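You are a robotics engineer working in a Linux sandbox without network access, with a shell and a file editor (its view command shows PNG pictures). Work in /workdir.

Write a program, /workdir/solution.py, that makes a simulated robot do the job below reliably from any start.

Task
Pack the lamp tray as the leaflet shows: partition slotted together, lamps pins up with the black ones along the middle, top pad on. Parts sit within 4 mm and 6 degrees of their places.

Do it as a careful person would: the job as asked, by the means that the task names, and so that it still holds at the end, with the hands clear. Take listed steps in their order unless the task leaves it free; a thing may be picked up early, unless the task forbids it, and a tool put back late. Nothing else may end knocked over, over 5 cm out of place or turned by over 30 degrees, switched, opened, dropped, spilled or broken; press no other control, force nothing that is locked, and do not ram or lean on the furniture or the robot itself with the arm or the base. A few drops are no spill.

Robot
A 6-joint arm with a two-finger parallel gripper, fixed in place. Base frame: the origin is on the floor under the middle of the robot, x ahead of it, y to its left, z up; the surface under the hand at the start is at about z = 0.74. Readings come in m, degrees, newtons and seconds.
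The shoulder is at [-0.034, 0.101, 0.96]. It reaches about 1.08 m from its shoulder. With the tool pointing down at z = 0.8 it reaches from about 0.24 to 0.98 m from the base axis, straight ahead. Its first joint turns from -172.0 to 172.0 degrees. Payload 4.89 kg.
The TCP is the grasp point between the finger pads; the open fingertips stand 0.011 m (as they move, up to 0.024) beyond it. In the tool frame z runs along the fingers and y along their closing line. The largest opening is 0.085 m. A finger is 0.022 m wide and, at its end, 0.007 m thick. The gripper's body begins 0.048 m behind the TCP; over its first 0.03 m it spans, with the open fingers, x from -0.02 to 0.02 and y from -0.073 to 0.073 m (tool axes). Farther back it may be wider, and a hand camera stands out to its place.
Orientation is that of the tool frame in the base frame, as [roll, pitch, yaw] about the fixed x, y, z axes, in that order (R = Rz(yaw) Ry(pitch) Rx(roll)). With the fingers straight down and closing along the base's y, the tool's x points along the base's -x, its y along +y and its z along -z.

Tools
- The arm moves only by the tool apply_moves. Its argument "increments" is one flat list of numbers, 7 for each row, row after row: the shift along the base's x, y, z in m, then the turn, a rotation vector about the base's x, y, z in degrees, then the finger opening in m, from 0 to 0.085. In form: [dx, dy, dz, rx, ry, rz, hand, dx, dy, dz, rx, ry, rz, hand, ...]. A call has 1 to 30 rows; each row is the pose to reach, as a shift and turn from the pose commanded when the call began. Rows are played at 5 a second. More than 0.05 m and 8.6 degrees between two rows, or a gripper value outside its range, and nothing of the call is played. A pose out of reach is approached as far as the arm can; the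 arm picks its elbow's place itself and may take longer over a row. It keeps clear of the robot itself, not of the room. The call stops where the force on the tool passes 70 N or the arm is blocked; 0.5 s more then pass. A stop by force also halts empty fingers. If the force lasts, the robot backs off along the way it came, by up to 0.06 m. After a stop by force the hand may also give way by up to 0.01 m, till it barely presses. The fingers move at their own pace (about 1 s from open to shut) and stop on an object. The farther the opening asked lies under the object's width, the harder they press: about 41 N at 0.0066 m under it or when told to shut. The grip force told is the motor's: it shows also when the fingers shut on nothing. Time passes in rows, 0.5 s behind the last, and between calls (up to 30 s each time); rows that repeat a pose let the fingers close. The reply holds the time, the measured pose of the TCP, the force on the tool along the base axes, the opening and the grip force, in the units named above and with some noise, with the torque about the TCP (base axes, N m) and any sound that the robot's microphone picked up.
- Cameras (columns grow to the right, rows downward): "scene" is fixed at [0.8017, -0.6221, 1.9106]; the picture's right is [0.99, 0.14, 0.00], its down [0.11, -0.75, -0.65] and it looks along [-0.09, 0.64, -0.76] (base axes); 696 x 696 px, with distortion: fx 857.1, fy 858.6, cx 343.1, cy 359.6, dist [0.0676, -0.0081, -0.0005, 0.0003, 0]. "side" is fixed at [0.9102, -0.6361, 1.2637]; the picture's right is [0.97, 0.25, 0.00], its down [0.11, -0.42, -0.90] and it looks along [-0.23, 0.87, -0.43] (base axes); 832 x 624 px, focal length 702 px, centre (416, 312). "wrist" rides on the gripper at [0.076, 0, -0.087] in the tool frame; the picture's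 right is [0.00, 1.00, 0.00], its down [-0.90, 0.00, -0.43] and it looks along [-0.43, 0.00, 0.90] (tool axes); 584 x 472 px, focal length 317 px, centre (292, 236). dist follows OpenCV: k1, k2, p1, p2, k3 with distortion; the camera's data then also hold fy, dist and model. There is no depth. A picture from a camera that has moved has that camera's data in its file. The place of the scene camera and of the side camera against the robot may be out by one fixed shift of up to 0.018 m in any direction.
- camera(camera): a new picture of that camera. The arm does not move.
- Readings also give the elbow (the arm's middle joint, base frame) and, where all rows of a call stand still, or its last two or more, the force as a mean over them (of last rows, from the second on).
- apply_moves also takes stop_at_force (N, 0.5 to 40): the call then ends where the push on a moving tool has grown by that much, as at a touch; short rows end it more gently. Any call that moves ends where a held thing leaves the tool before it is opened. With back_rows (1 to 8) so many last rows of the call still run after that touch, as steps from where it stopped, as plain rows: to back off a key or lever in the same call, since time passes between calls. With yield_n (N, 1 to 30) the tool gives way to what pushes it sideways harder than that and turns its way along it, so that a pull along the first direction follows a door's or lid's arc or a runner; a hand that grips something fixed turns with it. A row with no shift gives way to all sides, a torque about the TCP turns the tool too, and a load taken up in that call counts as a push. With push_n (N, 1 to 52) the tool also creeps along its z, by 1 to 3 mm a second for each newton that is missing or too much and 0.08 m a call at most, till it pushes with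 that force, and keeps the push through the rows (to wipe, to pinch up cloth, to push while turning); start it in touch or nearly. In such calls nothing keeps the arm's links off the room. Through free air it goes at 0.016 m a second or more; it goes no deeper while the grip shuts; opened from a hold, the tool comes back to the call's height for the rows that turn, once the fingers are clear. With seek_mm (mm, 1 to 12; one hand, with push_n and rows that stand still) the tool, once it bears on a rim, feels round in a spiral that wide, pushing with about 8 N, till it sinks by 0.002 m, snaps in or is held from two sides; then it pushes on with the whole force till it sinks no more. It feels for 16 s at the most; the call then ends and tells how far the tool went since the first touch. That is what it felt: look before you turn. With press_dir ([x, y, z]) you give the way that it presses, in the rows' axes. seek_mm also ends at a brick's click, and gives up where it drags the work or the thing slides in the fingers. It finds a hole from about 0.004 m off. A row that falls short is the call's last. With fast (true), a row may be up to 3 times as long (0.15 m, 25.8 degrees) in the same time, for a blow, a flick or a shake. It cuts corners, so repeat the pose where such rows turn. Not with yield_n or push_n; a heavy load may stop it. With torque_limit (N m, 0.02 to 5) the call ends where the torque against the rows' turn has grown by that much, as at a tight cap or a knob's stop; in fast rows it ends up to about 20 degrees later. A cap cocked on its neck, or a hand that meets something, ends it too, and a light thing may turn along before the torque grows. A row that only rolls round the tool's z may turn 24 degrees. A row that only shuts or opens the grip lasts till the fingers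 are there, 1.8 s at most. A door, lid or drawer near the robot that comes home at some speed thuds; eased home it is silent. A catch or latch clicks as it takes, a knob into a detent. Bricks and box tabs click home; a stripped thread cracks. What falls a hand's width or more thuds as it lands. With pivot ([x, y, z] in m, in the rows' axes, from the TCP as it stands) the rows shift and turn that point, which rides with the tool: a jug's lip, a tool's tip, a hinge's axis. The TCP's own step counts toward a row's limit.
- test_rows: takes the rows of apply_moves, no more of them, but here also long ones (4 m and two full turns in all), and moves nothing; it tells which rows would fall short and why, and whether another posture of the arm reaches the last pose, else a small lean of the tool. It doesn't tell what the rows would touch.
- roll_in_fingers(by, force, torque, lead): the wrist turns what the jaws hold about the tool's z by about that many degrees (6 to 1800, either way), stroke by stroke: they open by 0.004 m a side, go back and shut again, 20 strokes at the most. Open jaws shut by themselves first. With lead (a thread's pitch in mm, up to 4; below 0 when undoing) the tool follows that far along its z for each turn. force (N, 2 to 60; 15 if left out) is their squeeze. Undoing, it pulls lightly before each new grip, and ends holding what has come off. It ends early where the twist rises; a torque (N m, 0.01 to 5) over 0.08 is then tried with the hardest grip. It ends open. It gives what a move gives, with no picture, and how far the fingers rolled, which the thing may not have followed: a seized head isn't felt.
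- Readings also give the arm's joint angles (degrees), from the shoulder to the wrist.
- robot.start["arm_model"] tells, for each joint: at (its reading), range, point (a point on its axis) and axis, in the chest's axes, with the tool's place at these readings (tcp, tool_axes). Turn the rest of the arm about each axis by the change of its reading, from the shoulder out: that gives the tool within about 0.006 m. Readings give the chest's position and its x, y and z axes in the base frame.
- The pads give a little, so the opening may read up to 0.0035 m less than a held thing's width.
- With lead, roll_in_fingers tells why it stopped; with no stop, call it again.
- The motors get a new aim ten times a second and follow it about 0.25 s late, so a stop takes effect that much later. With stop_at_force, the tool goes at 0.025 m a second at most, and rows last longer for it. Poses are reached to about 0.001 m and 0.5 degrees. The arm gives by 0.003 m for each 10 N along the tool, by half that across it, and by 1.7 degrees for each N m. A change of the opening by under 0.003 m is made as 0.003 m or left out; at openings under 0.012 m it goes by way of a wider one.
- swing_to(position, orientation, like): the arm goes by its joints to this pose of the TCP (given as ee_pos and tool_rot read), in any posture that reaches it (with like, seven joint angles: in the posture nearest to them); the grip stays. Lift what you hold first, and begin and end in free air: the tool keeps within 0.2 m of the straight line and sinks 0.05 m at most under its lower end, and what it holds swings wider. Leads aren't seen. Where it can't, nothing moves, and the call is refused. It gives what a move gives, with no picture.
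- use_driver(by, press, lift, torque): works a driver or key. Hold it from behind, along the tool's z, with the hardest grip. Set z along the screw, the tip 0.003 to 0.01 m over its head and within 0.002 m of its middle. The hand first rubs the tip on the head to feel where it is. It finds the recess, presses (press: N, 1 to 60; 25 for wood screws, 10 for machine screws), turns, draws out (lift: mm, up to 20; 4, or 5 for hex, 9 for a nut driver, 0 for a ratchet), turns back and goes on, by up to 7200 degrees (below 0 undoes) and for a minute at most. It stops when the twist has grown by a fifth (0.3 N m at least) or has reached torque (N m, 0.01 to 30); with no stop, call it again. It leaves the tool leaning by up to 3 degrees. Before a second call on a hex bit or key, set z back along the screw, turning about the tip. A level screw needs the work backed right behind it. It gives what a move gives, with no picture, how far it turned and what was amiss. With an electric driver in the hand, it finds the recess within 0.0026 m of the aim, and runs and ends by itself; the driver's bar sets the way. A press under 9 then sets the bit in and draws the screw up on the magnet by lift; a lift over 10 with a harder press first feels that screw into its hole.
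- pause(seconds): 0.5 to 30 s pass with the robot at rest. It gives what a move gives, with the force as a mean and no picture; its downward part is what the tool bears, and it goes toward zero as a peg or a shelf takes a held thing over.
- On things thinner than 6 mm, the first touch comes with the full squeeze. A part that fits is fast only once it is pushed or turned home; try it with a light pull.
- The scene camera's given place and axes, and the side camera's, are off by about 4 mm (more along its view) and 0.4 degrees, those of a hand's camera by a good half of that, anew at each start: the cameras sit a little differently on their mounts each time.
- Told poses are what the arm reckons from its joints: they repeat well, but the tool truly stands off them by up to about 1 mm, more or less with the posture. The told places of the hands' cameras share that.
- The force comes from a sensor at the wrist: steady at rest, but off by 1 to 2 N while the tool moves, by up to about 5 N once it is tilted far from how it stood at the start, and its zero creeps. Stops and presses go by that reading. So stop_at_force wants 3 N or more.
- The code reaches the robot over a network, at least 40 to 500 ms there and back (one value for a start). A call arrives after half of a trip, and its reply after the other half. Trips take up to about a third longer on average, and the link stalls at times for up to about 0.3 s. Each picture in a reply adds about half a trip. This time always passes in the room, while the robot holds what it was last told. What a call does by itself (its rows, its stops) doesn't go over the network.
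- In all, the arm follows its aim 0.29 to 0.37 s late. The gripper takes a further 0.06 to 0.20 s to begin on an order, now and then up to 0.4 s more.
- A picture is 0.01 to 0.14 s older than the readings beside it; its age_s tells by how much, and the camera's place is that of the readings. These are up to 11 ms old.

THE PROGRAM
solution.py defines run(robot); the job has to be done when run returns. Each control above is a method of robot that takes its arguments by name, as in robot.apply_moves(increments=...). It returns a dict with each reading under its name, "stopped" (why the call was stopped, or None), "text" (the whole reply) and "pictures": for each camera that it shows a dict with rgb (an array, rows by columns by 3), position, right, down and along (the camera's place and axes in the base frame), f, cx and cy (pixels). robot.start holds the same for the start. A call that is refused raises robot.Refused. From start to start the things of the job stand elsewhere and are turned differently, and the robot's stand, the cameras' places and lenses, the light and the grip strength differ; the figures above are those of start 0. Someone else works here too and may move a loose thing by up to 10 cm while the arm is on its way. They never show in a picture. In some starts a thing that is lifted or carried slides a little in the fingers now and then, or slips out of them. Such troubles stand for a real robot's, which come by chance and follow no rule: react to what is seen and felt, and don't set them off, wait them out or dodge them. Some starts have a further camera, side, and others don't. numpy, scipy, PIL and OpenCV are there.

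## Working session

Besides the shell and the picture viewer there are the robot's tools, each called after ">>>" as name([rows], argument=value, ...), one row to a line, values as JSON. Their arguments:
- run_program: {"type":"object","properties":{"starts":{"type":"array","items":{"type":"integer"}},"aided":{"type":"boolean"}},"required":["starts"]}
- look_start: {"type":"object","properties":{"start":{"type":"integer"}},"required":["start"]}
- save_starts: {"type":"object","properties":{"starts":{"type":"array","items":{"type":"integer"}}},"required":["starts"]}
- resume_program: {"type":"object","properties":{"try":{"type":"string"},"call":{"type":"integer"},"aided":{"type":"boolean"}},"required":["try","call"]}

Start 0 reads:
time: 0.0
ee_pos: [0.2619, 0.3723, 0.9975]
tool_rot: [-180.0, -0.1, -179.9]
force: [0.0, 0.0, 0.0]
torque: [0.0, 0.0, 0.0]
width: 0.0853
grasp_force: 0.1
joint angles: [43.0, -8.7, 0.0, 119.7, 110.9, 89.9, 42.9]
elbow: [0.008, -0.0389, 1.38]
chest position: [-0.0001, 0.0, 0.9599]
chest axes: [[1.0, 0.0, 0.0], [0.0, 1.0, 0.0], [0.0, 0.0, 1.0]]
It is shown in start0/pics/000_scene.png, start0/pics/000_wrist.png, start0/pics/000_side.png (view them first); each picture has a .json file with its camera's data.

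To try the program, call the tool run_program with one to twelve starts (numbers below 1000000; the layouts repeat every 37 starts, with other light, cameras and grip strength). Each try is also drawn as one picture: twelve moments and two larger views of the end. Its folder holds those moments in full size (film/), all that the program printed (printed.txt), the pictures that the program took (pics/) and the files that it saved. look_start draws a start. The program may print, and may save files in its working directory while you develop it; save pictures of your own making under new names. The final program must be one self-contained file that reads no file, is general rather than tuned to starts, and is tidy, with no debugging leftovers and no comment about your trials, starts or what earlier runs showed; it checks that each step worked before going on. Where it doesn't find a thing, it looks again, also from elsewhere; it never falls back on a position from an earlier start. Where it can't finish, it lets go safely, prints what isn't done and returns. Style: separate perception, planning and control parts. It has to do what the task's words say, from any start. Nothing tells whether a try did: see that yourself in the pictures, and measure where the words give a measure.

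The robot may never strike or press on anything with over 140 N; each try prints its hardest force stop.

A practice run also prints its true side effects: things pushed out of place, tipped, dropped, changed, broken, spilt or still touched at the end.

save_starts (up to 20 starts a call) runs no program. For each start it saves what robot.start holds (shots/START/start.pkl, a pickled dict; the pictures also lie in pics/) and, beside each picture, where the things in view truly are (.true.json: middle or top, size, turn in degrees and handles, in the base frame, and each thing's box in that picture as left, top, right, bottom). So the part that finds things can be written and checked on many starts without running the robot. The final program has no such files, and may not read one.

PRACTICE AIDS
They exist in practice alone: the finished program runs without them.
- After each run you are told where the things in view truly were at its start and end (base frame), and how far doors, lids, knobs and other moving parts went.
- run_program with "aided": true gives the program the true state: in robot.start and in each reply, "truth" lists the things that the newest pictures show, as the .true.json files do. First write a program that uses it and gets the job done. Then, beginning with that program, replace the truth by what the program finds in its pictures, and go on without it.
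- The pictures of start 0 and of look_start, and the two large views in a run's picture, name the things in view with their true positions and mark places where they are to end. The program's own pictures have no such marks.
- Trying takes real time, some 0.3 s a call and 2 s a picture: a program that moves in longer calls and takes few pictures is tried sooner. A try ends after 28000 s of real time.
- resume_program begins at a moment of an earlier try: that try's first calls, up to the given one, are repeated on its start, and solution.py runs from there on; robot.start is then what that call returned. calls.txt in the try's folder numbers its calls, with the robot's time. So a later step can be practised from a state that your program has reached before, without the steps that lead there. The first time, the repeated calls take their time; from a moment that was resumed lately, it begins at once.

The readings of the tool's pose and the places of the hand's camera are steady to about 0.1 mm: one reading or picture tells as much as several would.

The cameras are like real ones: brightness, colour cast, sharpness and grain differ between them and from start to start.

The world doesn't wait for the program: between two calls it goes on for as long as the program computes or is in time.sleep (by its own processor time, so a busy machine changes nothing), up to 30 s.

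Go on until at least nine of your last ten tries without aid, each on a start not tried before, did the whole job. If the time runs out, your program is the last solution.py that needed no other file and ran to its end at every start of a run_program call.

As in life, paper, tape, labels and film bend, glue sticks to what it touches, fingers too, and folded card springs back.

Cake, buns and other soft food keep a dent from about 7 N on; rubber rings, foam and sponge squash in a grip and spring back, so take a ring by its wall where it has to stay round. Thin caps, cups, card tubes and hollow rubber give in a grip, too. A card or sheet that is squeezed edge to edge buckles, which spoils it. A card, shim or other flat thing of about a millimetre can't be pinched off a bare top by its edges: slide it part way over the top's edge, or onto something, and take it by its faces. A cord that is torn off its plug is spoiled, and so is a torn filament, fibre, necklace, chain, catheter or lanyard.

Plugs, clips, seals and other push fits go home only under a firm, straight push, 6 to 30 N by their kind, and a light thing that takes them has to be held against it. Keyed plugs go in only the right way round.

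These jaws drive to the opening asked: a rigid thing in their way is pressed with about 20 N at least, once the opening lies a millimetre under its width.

```bash
cd /workdir; ls -laR . | head -50; cat start0/pics/*.json; nproc; free -g; python3 -V
```

```text
.:
total 16
drwxr-xr-x  4 agent agent 4096 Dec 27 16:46 .
drwxr-xr-x 22 root  root  4096 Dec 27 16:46 ..
drwxr-xr-x  2 agent agent 4096 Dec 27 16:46 pics
drwxr-xr-x  3 agent agent 4096 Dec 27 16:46 start0

./pics:
total 8
drwxr-xr-x 2 agent agent 4096 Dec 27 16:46 .
drwxr-xr-x 4 agent agent 4096 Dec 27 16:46 ..

./start0:
total 12
drwxr-xr-x 3 agent agent 4096 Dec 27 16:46 .
drwxr-xr-x 4 agent agent 4096 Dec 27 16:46 ..
drwxr-xr-x 2 agent agent 4096 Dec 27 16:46 pics

./start0/pics:
total 1584
drwxr-xr-x 2 agent agent   4096 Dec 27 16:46 .
drwxr-xr-x 3 agent agent   4096 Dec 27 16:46 ..
-rw-r--r-- 1 agent agent    277 Jan  1  1970 000_scene.json
-rw-r--r-- 1 agent agent 601832 Jan  1  1970 000_scene.png
-rw-r--r-- 1 agent agent    194 Jan  1  1970 000_side.json
-rw-r--r-- 1 agent agent 664690 Jan  1  1970 000_side.png
-rw-r--r-- 1 agent agent    193 Jan  1  1970 000_wrist.json
-rw-r--r-- 1 agent agent 331057 Jan  1  1970 000_wrist.png
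{"position": [0.8017, -0.6221, 1.9106], "right": [0.9895, 0.1446, 0.0], "down": [0.1102, -0.7541, -0.6475], "along": [-0.0936, 0.6407, -0.7621], "f": 857.1, "cx": 343.1, "cy": 359.6, "fy": 858.6, "dist": [0.0676, -0.0081, -0.0005, 0.0003, 0], "model": "radial", "age_s": 0.121}{"position": [0.9102, -0.6361, 1.2637], "right": [0.9682, 0.25, 0.0], "down": [0.1074, -0.416, -0.903], "along": [-0.2257, 0.8743, -0.4297], "f": 701.6, "cx": 416.0, "cy": 312.0, "age_s": 0.122}{"position": [0.1866, 0.3709, 1.0839], "right": [-0.0015, 1.0, 0.0002], "down": [0.9033, 0.0013, 0.429], "along": [0.429, 0.0008, -0.9033], "f": 317.1, "cx": 292.0, "cy": 236.0, "age_s": 0.129}2
               total        used        free      shared  buff/cache   available
Mem:               3           0           3           0           0           3
Swap:              0           0           0
Python 3.13.15
```

View /workdir/start0/pics/000_scene.png

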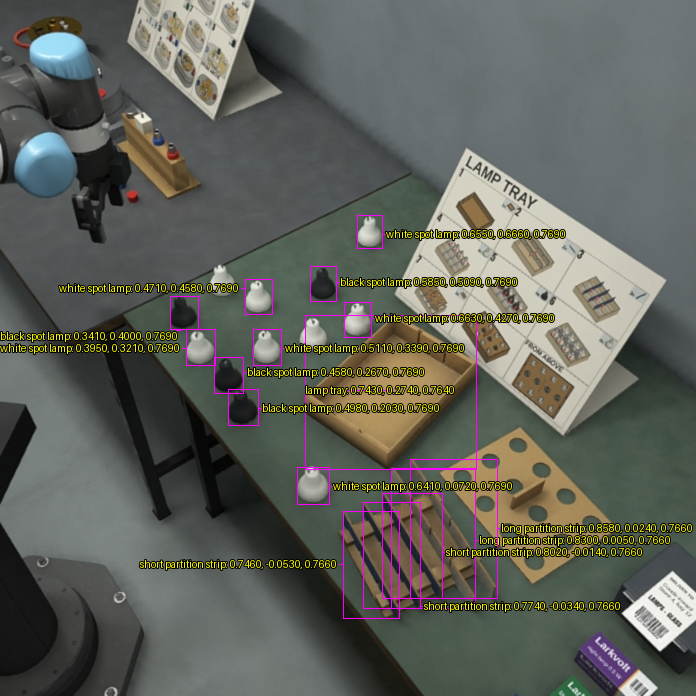

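View /workdir/start0/pics/000_wrist.png

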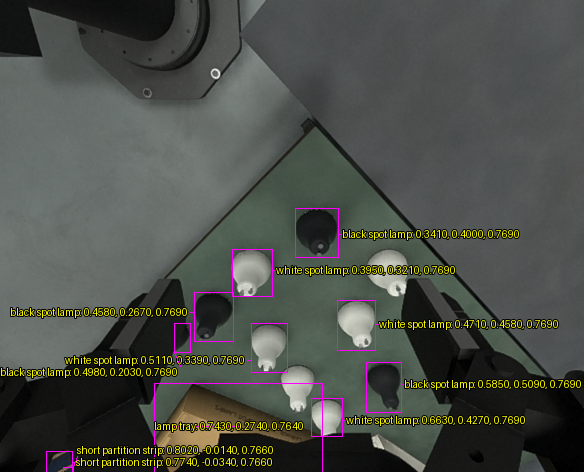

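View /workdir/start0/pics/000_side.png

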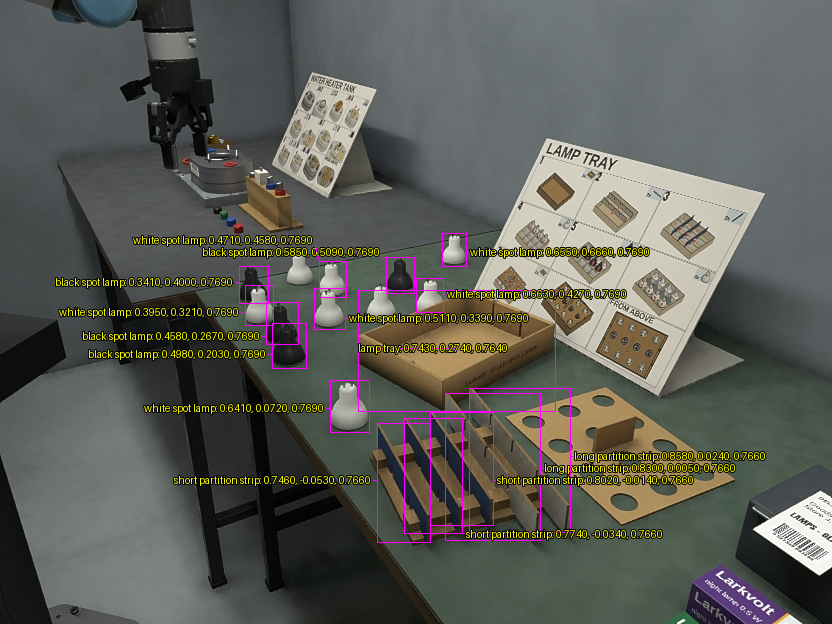

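>>> save_starts(starts=[0,1,2,3,4,5,6,7,8,9,10,11,12,13,14,15,16,17,18,19])

```text
shots/0: start.pkl, pics/000_scene.true.json, pics/000_wrist.true.json, pics/000_side.true.json
shots/1: start.pkl, pics/000_scene.true.json, pics/000_wrist.true.json, pics/000_side.true.json
shots/2: start.pkl, pics/000_scene.true.json, pics/000_wrist.true.json, pics/000_side.true.json
shots/3: start.pkl, pics/000_scene.true.json, pics/000_wrist.true.json, pics/000_side.true.json
shots/4: start.pkl, pics/000_scene.true.json, pics/000_wrist.true.json, pics/000_side.true.json
shots/5: start.pkl, pics/000_scene.true.json, pics/000_wrist.true.json, pics/000_side.true.json
shots/6: start.pkl, pics/000_scene.true.json, pics/000_wrist.true.json, pics/000_side.true.json
shots/7: start.pkl, pics/000_scene.true.json, pics/000_wrist.true.json, pics/000_side.true.json
shots/8: start.pkl, pics/000_scene.true.json, pics/000_wrist.true.json, pics/000_side.true.json
shots/9: start.pkl, pics/000_scene.true.json, pics/000_wrist.true.json, pics/000_side.true.json
shots/10: start.pkl, pics/000_scene.true.json, pics/000_wrist.true.json, pics/000_side.true.json
shots/11: start.pkl, pics/000_scene.true.json, pics/000_wrist.true.json, pics/000_side.true.json
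shots/12: start.pkl, pics/000_scene.true.json, pics/000_wrist.true.json, pics/000_side.true.json
shots/13: start.pkl, pics/000_scene.true.json, pics/000_wrist.true.json, pics/000_side.true.json
shots/14: start.pkl, pics/000_scene.true.json, pics/000_wrist.true.json, pics/000_side.true.json
shots/15: start.pkl, pics/000_scene.true.json, pics/000_wrist.true.json, pics/000_side.true.json
shots/16: start.pkl, pics/000_scene.true.json, pics/000_wrist.true.json, pics/000_side.true.json
shots/17: start.pkl, pics/000_scene.true.json, pics/000_wrist.true.json, pics/000_side.true.json
shots/18: start.pkl, pics/000_scene.true.json, pics/000_wrist.true.json, pics/000_side.true.json
shots/19: start.pkl, pics/000_scene.true.json, pics/000_wrist.true.json, pics/000_side.true.json
```

```bash
cd /workdir; ls -R shots/0; for f in shots/0/pics/*.true.json; do echo $f; cat $f; echo; done; python3 -c "
import pickle
s=pickle.load(open('shots/0/start.pkl','rb'))
for k,v in s.items():
    if k=='pictures':
        for c,p in v.items(): print(c,{a:(b if a!='rgb' else b.shape) for a,b in p.items()})
    else: print(k,v)
"; python3 -c "import cv2,scipy,numpy;print(cv2.__version__,scipy.__version__,numpy.__version__)"; pip list 2>/dev/null
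```

```text
shots/0:
pics
start.pkl

shots/0/pics:
000_scene.json
000_scene.png
000_scene.true.json
000_side.json
000_side.png
000_side.true.json
000_wrist.json
000_wrist.png
000_wrist.true.json
shots/0/pics/000_scene.true.json
{"time_s": 0.0, "things": [{"name": "lamp tray", "centre": [0.743, 0.274, 0.764], "size": [0.244, 0.175, 0.048], "yaw": 58.0, "tilt": 0, "foot_top_z": [0.74, 0.788], "box": [305, 315, 476, 469]}, {"name": "long partition strip", "centre": [0.83, 0.005, 0.766], "size": [0.236, 0.003, 0.036], "yaw": -55.0, "tilt": 0, "foot_top_z": [0.748, 0.784], "box": [391, 468, 475, 608]}, {"name": "long partition strip", "centre": [0.858, 0.024, 0.766], "size": [0.236, 0.003, 0.036], "yaw": -55.0, "tilt": 0, "foot_top_z": [0.748, 0.784], "box": [410, 459, 497, 598]}, {"name": "short partition strip", "centre": [0.746, -0.053, 0.766], "size": [0.167, 0.003, 0.036], "yaw": -55.0, "tilt": 0, "foot_top_z": [0.748, 0.784], "box": [343, 511, 399, 618]}, {"name": "short partition strip", "centre": [0.774, -0.034, 0.766], "size": [0.167, 0.003, 0.036], "yaw": -55.0, "tilt": 0, "foot_top_z": [0.748, 0.784], "box": [363, 502, 420, 608]}, {"name": "short partition strip", "centre": [0.802, -0.014, 0.766], "size": [0.167, 0.003, 0.036], "yaw": -55.0, "tilt": 0, "foot_top_z": [0.748, 0.784], "box": [382, 493, 442, 598]}, {"name": "white spot lamp", "centre": [0.641, 0.072, 0.769], "size": [0.05, 0.05, 0.059], "yaw": 33.0, "tilt": 0, "foot_top_z": [0.74, 0.799], "box": [297, 467, 329, 504]}, {"name": "white spot lamp", "centre": [0.395, 0.321, 0.769], "size": [0.05, 0.05, 0.059], "yaw": -78.0, "tilt": 0, "foot_top_z": [0.74, 0.799], "box": [186, 329, 215, 365]}, {"name": "white spot lamp", "centre": [0.655, 0.666, 0.769], "size": [0.05, 0.05, 0.059], "yaw": -133.0, "tilt": 0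, "foot_top_z": [0.74, 0.799], "box": [357, 215, 382, 248]}, {"name": "white spot lamp", "centre": [0.511, 0.339, 0.769], "size": [0.05, 0.05, 0.059], "yaw": -101.0, "tilt": 0, "foot_top_z": [0.74, 0.799], "box": [253, 329, 281, 365]}, {"name": "black spot lamp", "centre": [0.458, 0.267, 0.769], "size": [0.05, 0.05, 0.059], "yaw": -52.0, "tilt": 0, "foot_top_z": [0.74, 0.799], "box": [214, 357, 243, 393]}, {"name": "black spot lamp", "centre": [0.341, 0.4, 0.769], "size": [0.05, 0.05, 0.059], "yaw": 174.0, "tilt": 0, "foot_top_z": [0.74, 0.799], "box": [170, 296, 198, 329]}, {"name": "black spot lamp", "centre": [0.498, 0.203, 0.769], "size": [0.05, 0.05, 0.059], "yaw": -139.0, "tilt": 0, "foot_top_z": [0.74, 0.799], "box": [228, 389, 258, 425]}, {"name": "black spot lamp", "centre": [0.585, 0.509, 0.769], "size": [0.05, 0.05, 0.059], "yaw": -117.0, "tilt": 0, "foot_top_z": [0.74, 0.799], "box": [310, 266, 336, 301]}, {"name": "white spot lamp", "centre": [0.471, 0.458, 0.769], "size": [0.05, 0.05, 0.059], "yaw": 146.0, "tilt": 0, "foot_top_z": [0.74, 0.799], "box": [245, 279, 272, 314]}, {"name": "white spot lamp", "centre": [0.663, 0.427, 0.769], "size": [0.05, 0.05, 0.059], "yaw": 36.0, "tilt": 0, "foot_top_z": [0.74, 0.799], "box": [344, 302, 371, 337]}]}
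shots/0/pics/000_side.true.json
{"time_s": 0.0, "things": [{"name": "lamp tray", "centre": [0.743, 0.274, 0.764], "size": [0.244, 0.175, 0.048], "yaw": 58.0, "tilt": 0, "foot_top_z": [0.74, 0.788], "box": [358, 290, 555, 411]}, {"name": "long partition strip", "centre": [0.83, 0.005, 0.766], "size": [0.236, 0.003, 0.036], "yaw": -55.0, "tilt": 0, "foot_top_z": [0.748, 0.784], "box": [445, 393, 540, 540]}, {"name": "long partition strip", "centre": [0.858, 0.024, 0.766], "size": [0.236, 0.003, 0.036], "yaw": -55.0, "tilt": 0, "foot_top_z": [0.748, 0.784], "box": [469, 388, 570, 532]}, {"name": "short partition strip", "centre": [0.746, -0.053, 0.766], "size": [0.167, 0.003, 0.036], "yaw": -55.0, "tilt": 0, "foot_top_z": [0.748, 0.784], "box": [377, 423, 430, 542]}, {"name": "short partition strip", "centre": [0.774, -0.034, 0.766], "size": [0.167, 0.003, 0.036], "yaw": -55.0, "tilt": 0, "foot_top_z": [0.748, 0.784], "box": [404, 418, 462, 533]}, {"name": "short partition strip", "centre": [0.802, -0.014, 0.766], "size": [0.167, 0.003, 0.036], "yaw": -55.0, "tilt": 0, "foot_top_z": [0.748, 0.784], "box": [430, 412, 493, 525]}, {"name": "white spot lamp", "centre": [0.641, 0.072, 0.769], "size": [0.05, 0.05, 0.059], "yaw": 33.0, "tilt": 0, "foot_top_z": [0.74, 0.799], "box": [330, 380, 369, 432]}, {"name": "white spot lamp", "centre": [0.395, 0.321, 0.769], "size": [0.05, 0.05, 0.059], "yaw": -78.0, "tilt": 0, "foot_top_z": [0.74, 0.799], "box": [245, 285, 273, 325]}, {"name": "white spot lamp", "centre": [0.655, 0.666, 0.769], "size": [0.05, 0.05, 0.059], "yaw": -133.0, "tilt": 0, "foot_top_z": [0.74, 0.799], "box": [442, 233, 466, 266]}, {"name": "white spot lamp", "centre": [0.511, 0.339, 0.769], "size": [0.05, 0.05, 0.059], "yaw": -101.0, "tilt": 0, "foot_top_z": [0.74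, 0.799], "box": [314, 288, 345, 329]}, {"name": "black spot lamp", "centre": [0.458, 0.267, 0.769], "size": [0.05, 0.05, 0.059], "yaw": -52.0, "tilt": 0, "foot_top_z": [0.74, 0.799], "box": [266, 302, 298, 344]}, {"name": "black spot lamp", "centre": [0.341, 0.4, 0.769], "size": [0.05, 0.05, 0.059], "yaw": 174.0, "tilt": 0, "foot_top_z": [0.74, 0.799], "box": [239, 266, 268, 303]}, {"name": "black spot lamp", "centre": [0.498, 0.203, 0.769], "size": [0.05, 0.05, 0.059], "yaw": -139.0, "tilt": 0, "foot_top_z": [0.74, 0.799], "box": [272, 323, 306, 368]}, {"name": "black spot lamp", "centre": [0.585, 0.509, 0.769], "size": [0.05, 0.05, 0.059], "yaw": -117.0, "tilt": 0, "foot_top_z": [0.74, 0.799], "box": [386, 257, 414, 293]}, {"name": "white spot lamp", "centre": [0.471, 0.458, 0.769], "size": [0.05, 0.05, 0.059], "yaw": 146.0, "tilt": 0, "foot_top_z": [0.74, 0.799], "box": [319, 261, 346, 297]}, {"name": "white spot lamp", "centre": [0.663, 0.427, 0.769], "size": [0.05, 0.05, 0.059], "yaw": 36.0, "tilt": 0, "foot_top_z": [0.74, 0.799], "box": [416, 278, 443, 312]}]}
shots/0/pics/000_wrist.true.json
{"time_s": 0.0, "things": [{"name": "lamp tray", "centre": [0.743, 0.274, 0.764], "size": [0.244, 0.175, 0.048], "yaw": 58.0, "tilt": 0, "foot_top_z": [0.74, 0.788], "box": [154, 383, 322, 472]}, {"name": "long partition strip", "centre": [0.83, 0.005, 0.766], "size": [0.236, 0.003, 0.036], "yaw": -55.0, "tilt": 0, "foot_top_z": [0.748, 0.784]}, {"name": "long partition strip", "centre": [0.858, 0.024, 0.766], "size": [0.236, 0.003, 0.036], "yaw": -55.0, "tilt": 0, "foot_top_z": [0.748, 0.784]}, {"name": "short partition strip", "centre": [0.746, -0.053, 0.766], "size": [0.167, 0.003, 0.036], "yaw": -55.0, "tilt": 0, "foot_top_z": [0.748, 0.784]}, {"name": "short partition strip",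 "centre": [0.774, -0.034, 0.766], "size": [0.167, 0.003, 0.036], "yaw": -55.0, "tilt": 0, "foot_top_z": [0.748, 0.784], "box": [46, 451, 72, 472]}, {"name": "short partition strip", "centre": [0.802, -0.014, 0.766], "size": [0.167, 0.003, 0.036], "yaw": -55.0, "tilt": 0, "foot_top_z": [0.748, 0.784], "box": [63, 467, 73, 472]}, {"name": "white spot lamp", "centre": [0.641, 0.072, 0.769], "size": [0.05, 0.05, 0.059], "yaw": 33.0, "tilt": 0, "foot_top_z": [0.74, 0.799]}, {"name": "white spot lamp", "centre": [0.395, 0.321, 0.769], "size": [0.05, 0.05, 0.059], "yaw": -78.0, "tilt": 0, "foot_top_z": [0.74, 0.799], "box": [232, 249, 272, 296]}, {"name": "white spot lamp", "centre": [0.655, 0.666, 0.769], "size": [0.05, 0.05, 0.059], "yaw": -133.0, "tilt": 0, "foot_top_z": [0.74, 0.799]}, {"name": "white spot lamp", "centre": [0.511, 0.339, 0.769], "size": [0.05, 0.05, 0.059], "yaw": -101.0, "tilt": 0, "foot_top_z": [0.74, 0.799], "box": [251, 323, 287, 372]}, {"name": "black spot lamp", "centre": [0.458, 0.267, 0.769], "size": [0.05, 0.05, 0.059], "yaw": -52.0, "tilt": 0, "foot_top_z": [0.74, 0.799], "box": [194, 292, 233, 341]}, {"name": "black spot lamp", "centre": [0.341, 0.4, 0.769], "size": [0.05, 0.05, 0.059], "yaw": 174.0, "tilt": 0, "foot_top_z": [0.74, 0.799], "box": [295, 208, 338, 257]}, {"name": "black spot lamp", "centre": [0.498, 0.203, 0.769], "size": [0.05, 0.05, 0.059], "yaw": -139.0, "tilt": 0, "foot_top_z": [0.74, 0.799], "box": [174, 323, 190, 352]}, {"name": "black spot lamp", "centre": [0.585, 0.509, 0.769], "size": [0.05, 0.05, 0.059], "yaw": -117.0, "tilt": 0, "foot_top_z": [0.74, 0.799], "box": [366, 362, 401, 412]}, {"name": "white spot lamp", "centre": [0.471, 0.458, 0.769], "size": [0.05, 0.05, 0.059], "yaw": 146.0, "tilt": 0, "foot_top_z": [0.74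, 0.799], "box": [337, 300, 375, 350]}, {"name": "white spot lamp", "centre": [0.663, 0.427, 0.769], "size": [0.05, 0.05, 0.059], "yaw": 36.0, "tilt": 0, "foot_top_z": [0.74, 0.799], "box": [311, 398, 342, 436]}]}
stopped None
text time: 0.0
ee_pos: [0.2619, 0.3723, 0.9975]
tool_rot: [-180.0, -0.1, -179.9]
force: [0.0, 0.0, 0.0]
torque: [0.0, 0.0, 0.0]
width: 0.0853
grasp_force: 0.1
joint angles: [43.0, -8.7, 0.0, 119.7, 110.9, 89.9, 42.9]
elbow: [0.008, -0.0389, 1.38]
chest position: [-0.0001, 0.0, 0.9599]
chest axes: [[1.0, 0.0, 0.0], [0.0, 1.0, 0.0], [0.0, 0.0, 1.0]]
time 0.0
ee_pos [0.2619, 0.3723, 0.9975]
tool_rot [-180.0, -0.1, -179.9]
force [0.0, 0.0, 0.0]
torque [0.0, 0.0, 0.0]
width 0.0853
grasp_force 0.1
joint angles [43.0, -8.7, 0.0, 119.7, 110.9, 89.9, 42.9]
elbow [0.008, -0.0389, 1.38]
chest position [-0.0001, 0.0, 0.9599]
chest axes [[1.0, 0.0, 0.0], [0.0, 1.0, 0.0], [0.0, 0.0, 1.0]]
scene {'position': array([ 0.8017, -0.6221,  1.9106]), 'right': array([0.9895, 0.1446, 0.    ]), 'down': array([ 0.1102, -0.7541, -0.6475]), 'along': array([-0.0936,  0.6407, -0.7621]), 'f': 857.1, 'cx': 343.1, 'cy': 359.6, 'fy': 858.6, 'dist': array([ 0.0676, -0.0081, -0.0005,  0.0003,  0.    ]), 'model': 'radial', 'age_s': 0.121, 'rgb': (696, 696, 3)}
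wrist {'position': array([0.1866, 0.3709, 1.0839]), 'right': array([-1.5e-03,  1.0e+00,  2.0e-04]), 'down': array([0.9033, 0.0013, 0.429 ]), 'along': array([ 4.290e-01,  8.000e-04, -9.033e-01]), 'f': 317.1, 'cx': 292.0, 'cy': 236.0, 'age_s': 0.129, 'rgb': (472, 584, 3)}
side {'position': array([ 0.9102, -0.6361,  1.2637]), 'right': array([0.9682, 0.25  , 0.    ]), 'down': array([ 0.1074, -0.416 , -0.903 ]), 'along': array([-0.2257,  0.8743, -0.4297]), 'f': 701.6, 'cx': 416.0, 'cy': 312.0, 'age_s': 0.122, 'rgb': (624, 832, 3)}
arm_model {'at': [43.0, -8.68, 0.0, 119.68, 110.92, 89.91, 42.88], 'range': [[-170.0, 170.0], [-95.0, 112.0], [0.0, 0.0], [2.0, 164.0], [-66.0, 273.0], [-170.0, 170.0], [-175.0, 175.0]], 'point': [[0.06, 0.0, 0.0], [-0.0341, 0.1009, 0.0], [-0.0341, 0.1009, 0.0], [0.0083, -0.0386, 0.4201], [0.276, 0.2109, 0.2797], [0.1894, 0.3038, 0.2797], [0.2623, 0.3721, 0.1796]], 'axis': [[0.0, 0.0, 1.0], [-0.682, 0.7314, 0.0], [0.0, 0.0, 0.0], [-0.682, 0.7314, 0.0], [0.682, -0.7314, 0.0], [-0.7314, -0.682, 0.0013], [-0.002, 0.0003, -1.0]], 'slides': [False, False, False, False, False, False, False], 'tcp': [0.262, 0.3721, 0.0375], 'tool_axes': [[-1.0, -0.002, 0.002], [-0.002, 1.0, 0.0003], [-0.002, 0.0003, -1.0]]}
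4.12.0 1.16.1 2.3.5
```

>>> save_starts(starts=[20,21,22,23,24,25,26,27,28,29,30,31,32,33,34,35,36])

```text
shots/20: start.pkl, pics/000_scene.true.json, pics/000_wrist.true.json, pics/000_side.true.json
shots/21: start.pkl, pics/000_scene.true.json, pics/000_wrist.true.json, pics/000_side.true.json
shots/22: start.pkl, pics/000_scene.true.json, pics/000_wrist.true.json, pics/000_side.true.json
shots/23: start.pkl, pics/000_scene.true.json, pics/000_wrist.true.json, pics/000_side.true.json
shots/24: start.pkl, pics/000_scene.true.json, pics/000_wrist.true.json, pics/000_side.true.json
shots/25: start.pkl, pics/000_scene.true.json, pics/000_wrist.true.json, pics/000_side.true.json
shots/26: start.pkl, pics/000_scene.true.json, pics/000_wrist.true.json, pics/000_side.true.json
shots/27: start.pkl, pics/000_scene.true.json, pics/000_wrist.true.json, pics/000_side.true.json
shots/28: start.pkl, pics/000_scene.true.json, pics/000_wrist.true.json, pics/000_side.true.json
shots/29: start.pkl, pics/000_scene.true.json, pics/000_wrist.true.json, pics/000_side.true.json
shots/30: start.pkl, pics/000_scene.true.json, pics/000_wrist.true.json, pics/000_side.true.json
shots/31: start.pkl, pics/000_scene.true.json, pics/000_wrist.true.json, pics/000_side.true.json
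shots/32: start.pkl, pics/000_scene.true.json, pics/000_wrist.true.json, pics/000_side.true.json
shots/33: start.pkl, pics/000_scene.true.json, pics/000_wrist.true.json, pics/000_side.true.json
shots/34: start.pkl, pics/000_scene.true.json, pics/000_wrist.true.json, pics/000_side.true.json
shots/35: start.pkl, pics/000_scene.true.json, pics/000_wrist.true.json, pics/000_side.true.json
shots/36: start.pkl, pics/000_scene.true.json, pics/000_wrist.true.json, pics/000_side.true.json
```

```bash
cd /workdir; mkdir -p dev v; cat > dev/summ.py <<'E'
import pickle,json,glob,numpy as np
from PIL import Image
ims=[]
for i in range(37):
    s=pickle.load(open(f'shots/{i}/start.pkl','rb'))
    T={}
    t=json.load(open(f'shots/{i}/pics/000_scene.true.json'))['things']
    tray=[x for x in t if x['name']=='lamp tray']
    st=[x for x in t if 'strip' in x['name']]
    la=[x for x in t if 'spot lamp' in x['name']]
    ot=[x['name'] for x in t if x not in tray+st+la]
    print(i,list(s['pictures']),s['pictures']['wrist']['rgb'].shape, s['pictures']['wrist']['f'], 'ee',s['ee_pos'],s['tool_rot'],'sh',s['arm_model']['point'][0],s['chest position'])
    print('    tray',[(x['centre'],x['size'],x['yaw']) for x in tray],'strips',[(x['centre'][:2],x['size'][0],x['yaw']) for x in st],len(la),ot)
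    im=Image.fromarray(s['pictures']['scene']['rgb']); im.thumbnail((500,500)); ims.append(im)
for k in range(0,37,12):
    M=Image.new('RGB',(2000,1500))
    for j,im in enumerate(ims[k:k+12]): M.paste(im,(j%4*500,j//4*500))
    M.save(f'v/m{k//12}.png')
s=pickle.load(open(f'shots/0/start.pkl','rb'))
Image.fromarray(s['pictures']['side']['rgb']).crop((460,130,780,410)).resize((1280,1120),Image.LANCZOS).save('v/leaf.png')
Image.fromarray(s['pictures']['side']['rgb']).crop((340,290,760,560)).resize((1680,1080),Image.LANCZOS).save('v/parts.png')
E
python3 dev/summ.py
```

```text
0 ['scene', 'wrist', 'side'] (472, 584, 3) 317.1 ee [0.2619, 0.3723, 0.9975] [-180.0, -0.1, -179.9] sh [0.06, 0.0, 0.0] [-0.0001, 0.0, 0.9599]
    tray [([0.743, 0.274, 0.764], [0.244, 0.175, 0.048], 58.0)] strips [([0.83, 0.005], 0.236, -55.0), ([0.858, 0.024], 0.236, -55.0), ([0.746, -0.053], 0.167, -55.0), ([0.774, -0.034], 0.167, -55.0), ([0.802, -0.014], 0.167, -55.0)] 10 []
1 ['scene', 'wrist', 'side'] (472, 584, 3) 317.1 ee [0.4862, 0.3773, 1.0933] [-180.0, 0.0, -179.9] sh [0.06, 0.0, 0.0] [-0.0001, -0.0001, 0.9601]
    tray [([0.701, 0.151, 0.764], [0.244, 0.175, 0.048], -49.0)] strips [([0.748, -0.129], 0.236, -41.0), ([0.771, -0.103], 0.236, -41.0), ([0.681, -0.206], 0.167, -41.0), ([0.704, -0.18], 0.167, -41.0), ([0.726, -0.155], 0.167, -41.0)] 10 []
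2 ['scene', 'wrist', 'side'] (472, 584, 3) 317.1 ee [0.4045, 0.2184, 1.0822] [180.0, 0.1, 180.0] sh [0.06, 0.0, 0.0] [-0.0, 0.0002, 0.96]
    tray [([0.684, 0.153, 0.764], [0.244, 0.175, 0.048], -44.0)] strips [([0.848, -0.132], 0.236, -40.0), ([0.87, -0.106], 0.236, -40.0), ([0.783, -0.211], 0.167, -40.0), ([0.804, -0.184], 0.167, -40.0), ([0.826, -0.158], 0.167, -40.0)] 10 []
3 ['scene', 'wrist', 'side'] (472, 584, 3) 317.1 ee [0.6336, -0.0438, 1.0408] [-180.0, 0.0, 180.0] sh [0.06, 0.0, 0.0] [-0.0002, 0.0001, 0.9598]
    tray [([0.736, 0.07, 0.764], [0.244, 0.175, 0.048], -46.0)] strips [([0.907, -0.184], 0.236, -43.0), ([0.93, -0.159], 0.236, -43.0), ([0.838, -0.259], 0.167, -43.0), ([0.861, -0.234], 0.167, -43.0), ([0.884, -0.209], 0.167, -43.0)] 10 []
4 ['scene', 'wrist', 'side'] (472, 584, 3) 317.1 ee [0.5718, 0.0587, 1.06] [180.0, -0.1, 180.0] sh [0.06, 0.0, 0.0] [0.0001, -0.0001, 0.96]
    tray [([0.793, 0.196, 0.764], [0.244, 0.175, 0.048], -47.0)] strips [([0.938, -0.084], 0.236, -52.0), ([0.964, -0.063], 0.236, -52.0), ([0.857, -0.147], 0.167, -52.0), ([0.884, -0.126], 0.167, -52.0), ([0.911, -0.105], 0.167, -52.0)] 10 []
5 ['scene', 'wrist', 'side'] (472, 584, 3) 317.1 ee [0.6179, 0.0608, 0.9877] [-180.0, 0.0, 180.0] sh [0.06, 0.0, 0.0] [-0.0001, 0.0001, 0.9599]
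    tray [([0.732, 0.21, 0.764], [0.244, 0.175, 0.048], -49.0)] strips [([0.877, -0.04], 0.236, -33.0), ([0.895, -0.011], 0.236, -33.0), ([0.822, -0.126], 0.167, -33.0), ([0.84, -0.097], 0.167, -33.0), ([0.858, -0.068], 0.167, -33.0)] 10 []
6 ['scene', 'wrist', 'side'] (472, 584, 3) 317.1 ee [0.4859, 0.2207, 1.0445] [180.0, 0.0, 180.0] sh [0.06, 0.0, 0.0] [-0.0, -0.0001, 0.9601]
    tray [([0.675, 0.081, 0.764], [0.244, 0.175, 0.048], -32.0)] strips [([0.936, -0.127], 0.236, -49.0), ([0.962, -0.105], 0.236, -49.0), ([0.86, -0.194], 0.167, -49.0), ([0.885, -0.172], 0.167, -49.0), ([0.911, -0.15], 0.167, -49.0)] 10 []
7 ['scene', 'wrist', 'side'] (472, 584, 3) 317.1 ee [0.4213, -0.241, 0.9939] [-179.9, 0.0, 180.0] sh [0.06, 0.0, 0.0] [-0.0001, -0.0002, 0.9601]
    tray [([0.716, 0.105, 0.764], [0.244, 0.175, 0.048], -44.0)] strips [([0.859, -0.172], 0.236, -43.0), ([0.883, -0.147], 0.236, -43.0), ([0.79, -0.246], 0.167, -43.0), ([0.813, -0.221], 0.167, -43.0), ([0.836, -0.196], 0.167, -43.0)] 10 []
8 ['scene', 'wrist', 'side'] (472, 584, 3) 317.1 ee [0.5498, 0.1088, 1.0319] [180.0, 0.0, 180.0] sh [0.06, 0.0, 0.0] [-0.0001, -0.0001, 0.9601]
    tray [([0.707, 0.198, 0.764], [0.244, 0.175, 0.048], -45.0)] strips [([0.839, -0.088], 0.236, -51.0), ([0.866, -0.067], 0.236, -51.0), ([0.76, -0.152], 0.167, -51.0), ([0.786, -0.131], 0.167, -51.0), ([0.813, -0.11], 0.167, -51.0)] 10 []
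9 ['scene', 'wrist', 'side'] (472, 584, 3) 317.1 ee [0.5335, 0.052, 1.0901] [-180.0, 0.0, 179.9] sh [0.06, 0.0, 0.0] [0.0001, -0.0001, 0.96]
    tray [([0.625, 0.126, 0.764], [0.244, 0.175, 0.048], -44.0)] strips [([0.748, -0.135], 0.236, -39.0), ([0.77, -0.108], 0.236, -39.0), ([0.684, -0.214], 0.167, -39.0), ([0.706, -0.188], 0.167, -39.0), ([0.727, -0.161], 0.167, -39.0)] 10 []
10 ['scene', 'wrist', 'side'] (472, 584, 3) 317.1 ee [0.2607, 0.3872, 1.0804] [180.0, 0.1, -180.0] sh [0.06, 0.0, 0.0] [-0.0001, 0.0, 0.96]
    tray [([0.619, 0.191, 0.764], [0.244, 0.175, 0.048], -45.0)] strips [([0.82, -0.097], 0.236, -45.0), ([0.845, -0.073], 0.236, -45.0), ([0.748, -0.168], 0.167, -45.0), ([0.772, -0.145], 0.167, -45.0), ([0.796, -0.121], 0.167, -45.0)] 10 []
11 ['scene', 'wrist', 'side'] (472, 584, 3) 317.1 ee [0.5708, -0.1961, 1.0436] [180.0, 0.0, -180.0] sh [0.06, 0.0, 0.0] [0.0001, -0.0001, 0.9601]
    tray [([0.705, 0.263, 0.764], [0.244, 0.175, 0.048], -43.0)] strips [([0.846, 0.009], 0.236, -51.0), ([0.872, 0.03], 0.236, -51.0), ([0.766, -0.055], 0.167, -51.0), ([0.793, -0.034], 0.167, -51.0), ([0.819, -0.012], 0.167, -51.0)] 10 []
12 ['scene', 'wrist', 'side'] (472, 584, 3) 317.1 ee [0.6065, -0.1803, 1.0755] [-180.0, 0.0, 179.9] sh [0.06, 0.0, 0.0] [0.0002, -0.0001, 0.9601]
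    tray [([0.742, 0.233, 0.764], [0.244, 0.175, 0.048], -45.0)] strips [([0.868, -0.022], 0.236, -47.0), ([0.893, 0.001], 0.236, -47.0), ([0.792, -0.091], 0.167, -47.0), ([0.817, -0.068], 0.167, -47.0), ([0.843, -0.045], 0.167, -47.0)] 10 []
13 ['scene', 'wrist', 'side'] (472, 584, 3) 317.1 ee [0.6202, -0.1346, 1.0662] [-180.0, 0.0, -180.0] sh [0.06, 0.0, 0.0] [0.0, 0.0, 0.96]
    tray [([0.826, 0.175, 0.764], [0.244, 0.175, 0.048], -34.0)] strips [([0.963, -0.112], 0.236, -40.0), ([0.985, -0.086], 0.236, -40.0), ([0.898, -0.191], 0.167, -40.0), ([0.92, -0.165], 0.167, -40.0), ([0.942, -0.139], 0.167, -40.0)] 10 []
14 ['scene', 'wrist', 'side'] (472, 584, 3) 317.1 ee [0.5783, 0.1729, 1.0769] [180.0, 0.0, 180.0] sh [0.06, 0.0, 0.0] [0.0, 0.0, 0.96]
    tray [([0.591, 0.013, 0.764], [0.244, 0.175, 0.048], 56.0)] strips [([0.768, -0.154], 0.236, -48.0), ([0.793, -0.131], 0.236, -48.0), ([0.693, -0.223], 0.167, -48.0), ([0.718, -0.2], 0.167, -48.0), ([0.743, -0.177], 0.167, -48.0)] 10 []
15 ['scene', 'wrist', 'side'] (472, 584, 3) 317.1 ee [0.3839, 0.494, 1.0921] [-180.0, 0.0, -180.0] sh [0.06, 0.0, 0.0] [0.0001, -0.0, 0.96]
    tray [([0.785, 0.163, 0.764], [0.244, 0.175, 0.048], -42.0)] strips [([0.889, -0.107], 0.236, -53.0), ([0.916, -0.086], 0.236, -53.0), ([0.808, -0.168], 0.167, -53.0), ([0.835, -0.147], 0.167, -53.0), ([0.862, -0.127], 0.167, -53.0)] 10 []
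16 ['scene', 'wrist', 'side'] (472, 584, 3) 317.1 ee [0.5484, 0.0284, 1.043] [-179.9, -0.1, 180.0] sh [0.06, 0.0, 0.0] [0.0001, 0.0, 0.96]
    tray [([0.742, 0.233, 0.764], [0.244, 0.175, 0.048], -45.0)] strips [([0.853, -0.016], 0.236, -57.0), ([0.882, 0.003], 0.236, -57.0), ([0.768, -0.071], 0.167, -57.0), ([0.796, -0.052], 0.167, -57.0), ([0.825, -0.034], 0.167, -57.0)] 10 []
17 ['scene', 'wrist', 'side'] (472, 584, 3) 317.1 ee [0.609, 0.1086, 1.0161] [179.9, 0.0, 179.9] sh [0.06, 0.0, 0.0] [-0.0, -0.0, 0.96]
    tray [([0.816, 0.164, 0.764], [0.244, 0.175, 0.048], -43.0)] strips [([0.975, -0.106], 0.236, -43.0), ([0.998, -0.081], 0.236, -43.0), ([0.906, -0.181], 0.167, -43.0), ([0.929, -0.156], 0.167, -43.0), ([0.952, -0.131], 0.167, -43.0)] 10 []
18 ['scene', 'wrist', 'side'] (472, 584, 3) 317.1 ee [0.4973, -0.2177, 1.0669] [-180.0, 0.0, 180.0] sh [0.06, 0.0, 0.0] [-0.0001, -0.0, 0.96]
    tray [([0.792, 0.098, 0.764], [0.244, 0.175, 0.048], -46.0)] strips [([0.972, -0.133], 0.236, -51.0), ([0.998, -0.112], 0.236, -51.0), ([0.892, -0.197], 0.167, -51.0), ([0.919, -0.176], 0.167, -51.0), ([0.945, -0.154], 0.167, -51.0)] 10 []
19 ['scene', 'wrist', 'side'] (472, 584, 3) 317.1 ee [0.4961, 0.3633, 1.0575] [180.0, 0.0, -180.0] sh [0.06, 0.0, 0.0] [-0.0, -0.0001, 0.9599]
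    tray [([0.742, 0.092, 0.764], [0.244, 0.175, 0.048], -45.0)] strips [([0.845, -0.167], 0.236, -49.0), ([0.87, -0.145], 0.236, -49.0), ([0.767, -0.233], 0.167, -49.0), ([0.793, -0.211], 0.167, -49.0), ([0.819, -0.189], 0.167, -49.0)] 10 []
20 ['scene', 'wrist', 'side'] (472, 584, 3) 317.1 ee [0.4086, 0.2451, 1.0391] [180.0, 0.0, 179.9] sh [0.06, 0.0, 0.0] [-0.0, 0.0001, 0.9601]
    tray [([0.662, 0.238, 0.764], [0.244, 0.175, 0.048], -48.0)] strips [([0.809, -0.015], 0.236, -46.0), ([0.834, 0.009], 0.236, -46.0), ([0.736, -0.085], 0.167, -46.0), ([0.76, -0.062], 0.167, -46.0), ([0.785, -0.038], 0.167, -46.0)] 10 []
21 ['scene', 'wrist', 'side'] (472, 584, 3) 317.1 ee [0.4584, -0.1986, 1.0188] [180.0, 0.0, 180.0] sh [0.06, 0.0, 0.0] [0.0001, -0.0, 0.9598]
    tray [([0.813, 0.092, 0.764], [0.244, 0.175, 0.048], -45.0)] strips [([0.916, -0.17], 0.236, -42.0), ([0.939, -0.145], 0.236, -42.0), ([0.848, -0.245], 0.167, -42.0), ([0.871, -0.22], 0.167, -42.0), ([0.893, -0.195], 0.167, -42.0)] 10 []
22 ['scene', 'wrist', 'side'] (472, 584, 3) 317.1 ee [0.558, 0.0525, 1.0565] [180.0, 0.0, 180.0] sh [0.06, 0.0, 0.0] [0.0, -0.0, 0.9599]
    tray [([0.665, 0.198, 0.764], [0.244, 0.175, 0.048], -48.0)] strips [([0.85, -0.065], 0.236, -42.0), ([0.873, -0.04], 0.236, -42.0), ([0.782, -0.141], 0.167, -42.0), ([0.804, -0.116], 0.167, -42.0), ([0.827, -0.091], 0.167, -42.0)] 10 []
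23 ['scene', 'wrist', 'side'] (472, 584, 3) 317.1 ee [0.5954, -0.1731, 1.084] [180.0, 0.0, 180.0] sh [0.06, 0.0, 0.0] [-0.0001, 0.0001, 0.9601]
    tray [([0.772, 0.175, 0.764], [0.244, 0.175, 0.048], -49.0)] strips [([0.919, -0.072], 0.236, -42.0), ([0.942, -0.046], 0.236, -42.0), ([0.851, -0.148], 0.167, -42.0), ([0.874, -0.122], 0.167, -42.0), ([0.897, -0.097], 0.167, -42.0)] 10 []
24 ['scene', 'wrist', 'side'] (472, 584, 3) 317.1 ee [0.4461, -0.1581, 0.9869] [-179.9, 0.0, 180.0] sh [0.06, 0.0, 0.0] [0.0003, 0.0002, 0.9598]
    tray [([0.645, 0.194, 0.764], [0.244, 0.175, 0.048], 163.0)] strips [([0.862, -0.016], 0.236, -32.0), ([0.88, 0.013], 0.236, -32.0), ([0.808, -0.103], 0.167, -32.0), ([0.826, -0.074], 0.167, -32.0), ([0.844, -0.045], 0.167, -32.0)] 10 []
25 ['scene', 'wrist', 'side'] (472, 584, 3) 317.1 ee [0.5147, 0.2227, 1.0088] [-180.0, 0.0, 180.0] sh [0.06, 0.0, 0.0] [-0.0002, -0.0001, 0.96]
    tray [([0.758, 0.2, 0.764], [0.244, 0.175, 0.048], 40.0)] strips [([0.861, -0.065], 0.236, -43.0), ([0.884, -0.04], 0.236, -43.0), ([0.792, -0.14], 0.167, -43.0), ([0.815, -0.115], 0.167, -43.0), ([0.838, -0.09], 0.167, -43.0)] 10 []
26 ['scene', 'wrist', 'side'] (472, 584, 3) 317.1 ee [0.4056, 0.4371, 1.0267] [180.0, 0.0, 179.9] sh [0.06, 0.0, 0.0] [-0.0001, -0.0, 0.96]
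    tray [([0.734, 0.065, 0.764], [0.244, 0.175, 0.048], -38.0)] strips [([0.915, -0.206], 0.236, -47.0), ([0.94, -0.183], 0.236, -47.0), ([0.84, -0.275], 0.167, -47.0), ([0.865, -0.252], 0.167, -47.0), ([0.89, -0.229], 0.167, -47.0)] 10 []
27 ['scene', 'wrist', 'side'] (472, 584, 3) 317.1 ee [0.4639, -0.22, 1.0226] [-179.9, 0.0, -180.0] sh [0.06, 0.0, 0.0] [0.0001, -0.0, 0.9601]
    tray [([0.761, 0.063, 0.764], [0.244, 0.175, 0.048], -46.0)] strips [([0.9, -0.198], 0.236, -33.0), ([0.918, -0.17], 0.236, -33.0), ([0.845, -0.284], 0.167, -33.0), ([0.863, -0.255], 0.167, -33.0), ([0.881, -0.227], 0.167, -33.0)] 10 []
28 ['scene', 'wrist', 'side'] (472, 584, 3) 317.1 ee [0.4798, -0.3305, 1.0551] [179.9, 0.1, 180.0] sh [0.06, 0.0, 0.0] [0.0, 0.0, 0.9598]
    tray [([0.796, 0.039, 0.764], [0.244, 0.175, 0.048], -46.0)] strips [([0.908, -0.213], 0.236, -46.0), ([0.932, -0.189], 0.236, -46.0), ([0.835, -0.284], 0.167, -46.0), ([0.859, -0.26], 0.167, -46.0), ([0.884, -0.237], 0.167, -46.0)] 10 []
29 ['scene', 'wrist', 'side'] (472, 584, 3) 317.1 ee [0.2377, 0.3632, 1.0401] [180.0, 0.0, -179.9] sh [0.06, 0.0, 0.0] [-0.0002, -0.0001, 0.9599]
    tray [([0.825, 0.231, 0.764], [0.244, 0.175, 0.048], -45.0)] strips [([0.938, -0.034], 0.236, -41.0), ([0.96, -0.008], 0.236, -41.0), ([0.871, -0.111], 0.167, -41.0), ([0.893, -0.085], 0.167, -41.0), ([0.915, -0.06], 0.167, -41.0)] 10 []
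30 ['scene', 'wrist', 'side'] (472, 584, 3) 317.1 ee [0.55, 0.1076, 1.0027] [179.8, 0.1, 180.0] sh [0.06, 0.0, 0.0] [0.0001, 0.0001, 0.96]
    tray [([0.785, 0.194, 0.764], [0.244, 0.175, 0.048], 137.0)] strips [([0.859, -0.166], 0.236, -48.0), ([0.884, -0.143], 0.236, -48.0), ([0.784, -0.235], 0.167, -48.0), ([0.809, -0.212], 0.167, -48.0), ([0.834, -0.189], 0.167, -48.0)] 10 []
31 ['scene', 'wrist', 'side'] (472, 584, 3) 317.1 ee [0.4398, -0.1284, 0.9892] [-179.9, 0.0, 180.0] sh [0.06, 0.0, 0.0] [-0.0, -0.0002, 0.96]
    tray [([0.77, 0.23, 0.764], [0.244, 0.175, 0.048], 39.0)] strips [([0.869, -0.024], 0.236, -46.0), ([0.893, 0.0], 0.236, -46.0), ([0.795, -0.094], 0.167, -46.0), ([0.82, -0.071], 0.167, -46.0), ([0.844, -0.047], 0.167, -46.0)] 10 []
32 ['scene', 'wrist', 'side'] (472, 584, 3) 317.1 ee [0.406, 0.2096, 1.0678] [-180.0, 0.0, -180.0] sh [0.06, 0.0, 0.0] [-0.0, -0.0, 0.9599]
    tray [([0.737, 0.235, 0.764], [0.244, 0.175, 0.048], -139.0)] strips [([0.82, -0.035], 0.236, -69.0), ([0.852, -0.022], 0.236, -69.0), ([0.725, -0.071], 0.167, -69.0), ([0.756, -0.059], 0.167, -69.0), ([0.788, -0.047], 0.167, -69.0)] 10 []
33 ['scene', 'wrist', 'side'] (472, 584, 3) 317.1 ee [0.5916, 0.1083, 1.0801] [180.0, 0.0, -180.0] sh [0.06, 0.0, 0.0] [-0.0001, -0.0, 0.9602]
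    tray [([0.747, 0.223, 0.764], [0.244, 0.175, 0.048], -71.0)] strips [([0.853, -0.087], 0.236, -44.0), ([0.877, -0.062], 0.236, -44.0), ([0.782, -0.16], 0.167, -44.0), ([0.806, -0.135], 0.167, -44.0), ([0.83, -0.111], 0.167, -44.0)] 10 []
34 ['scene', 'wrist', 'side'] (472, 584, 3) 317.1 ee [0.4359, -0.1932, 0.9879] [180.0, 0.0, 179.9] sh [0.06, 0.0, 0.0] [0.0, -0.0001, 0.9601]
    tray [([0.745, 0.138, 0.764], [0.244, 0.175, 0.048], -45.0)] strips [([0.866, -0.178], 0.236, -51.0), ([0.892, -0.157], 0.236, -51.0), ([0.787, -0.242], 0.167, -51.0), ([0.813, -0.221], 0.167, -51.0), ([0.839, -0.199], 0.167, -51.0)] 10 []
35 ['scene', 'wrist', 'side'] (472, 584, 3) 317.1 ee [0.5622, 0.2138, 1.0702] [-180.0, 0.0, -180.0] sh [0.06, 0.0, 0.0] [0.0001, -0.0, 0.9601]
    tray [([0.716, 0.264, 0.764], [0.244, 0.175, 0.048], -44.0)] strips [([0.835, 0.01], 0.236, -61.0), ([0.865, 0.026], 0.236, -61.0), ([0.746, -0.039], 0.167, -61.0), ([0.775, -0.022], 0.167, -61.0), ([0.805, -0.006], 0.167, -61.0)] 10 []
36 ['scene', 'wrist', 'side'] (472, 584, 3) 317.1 ee [0.5593, 0.033, 1.0881] [179.9, 0.0, -179.9] sh [0.06, 0.0, 0.0] [-0.0, 0.0, 0.9602]
    tray [([0.864, 0.164, 0.764], [0.244, 0.175, 0.048], 59.0)] strips [([1.001, -0.078], 0.236, -40.0), ([1.023, -0.052], 0.236, -40.0), ([0.935, -0.156], 0.167, -40.0), ([0.957, -0.13], 0.167, -40.0), ([0.979, -0.104], 0.167, -40.0)] 10 []
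```

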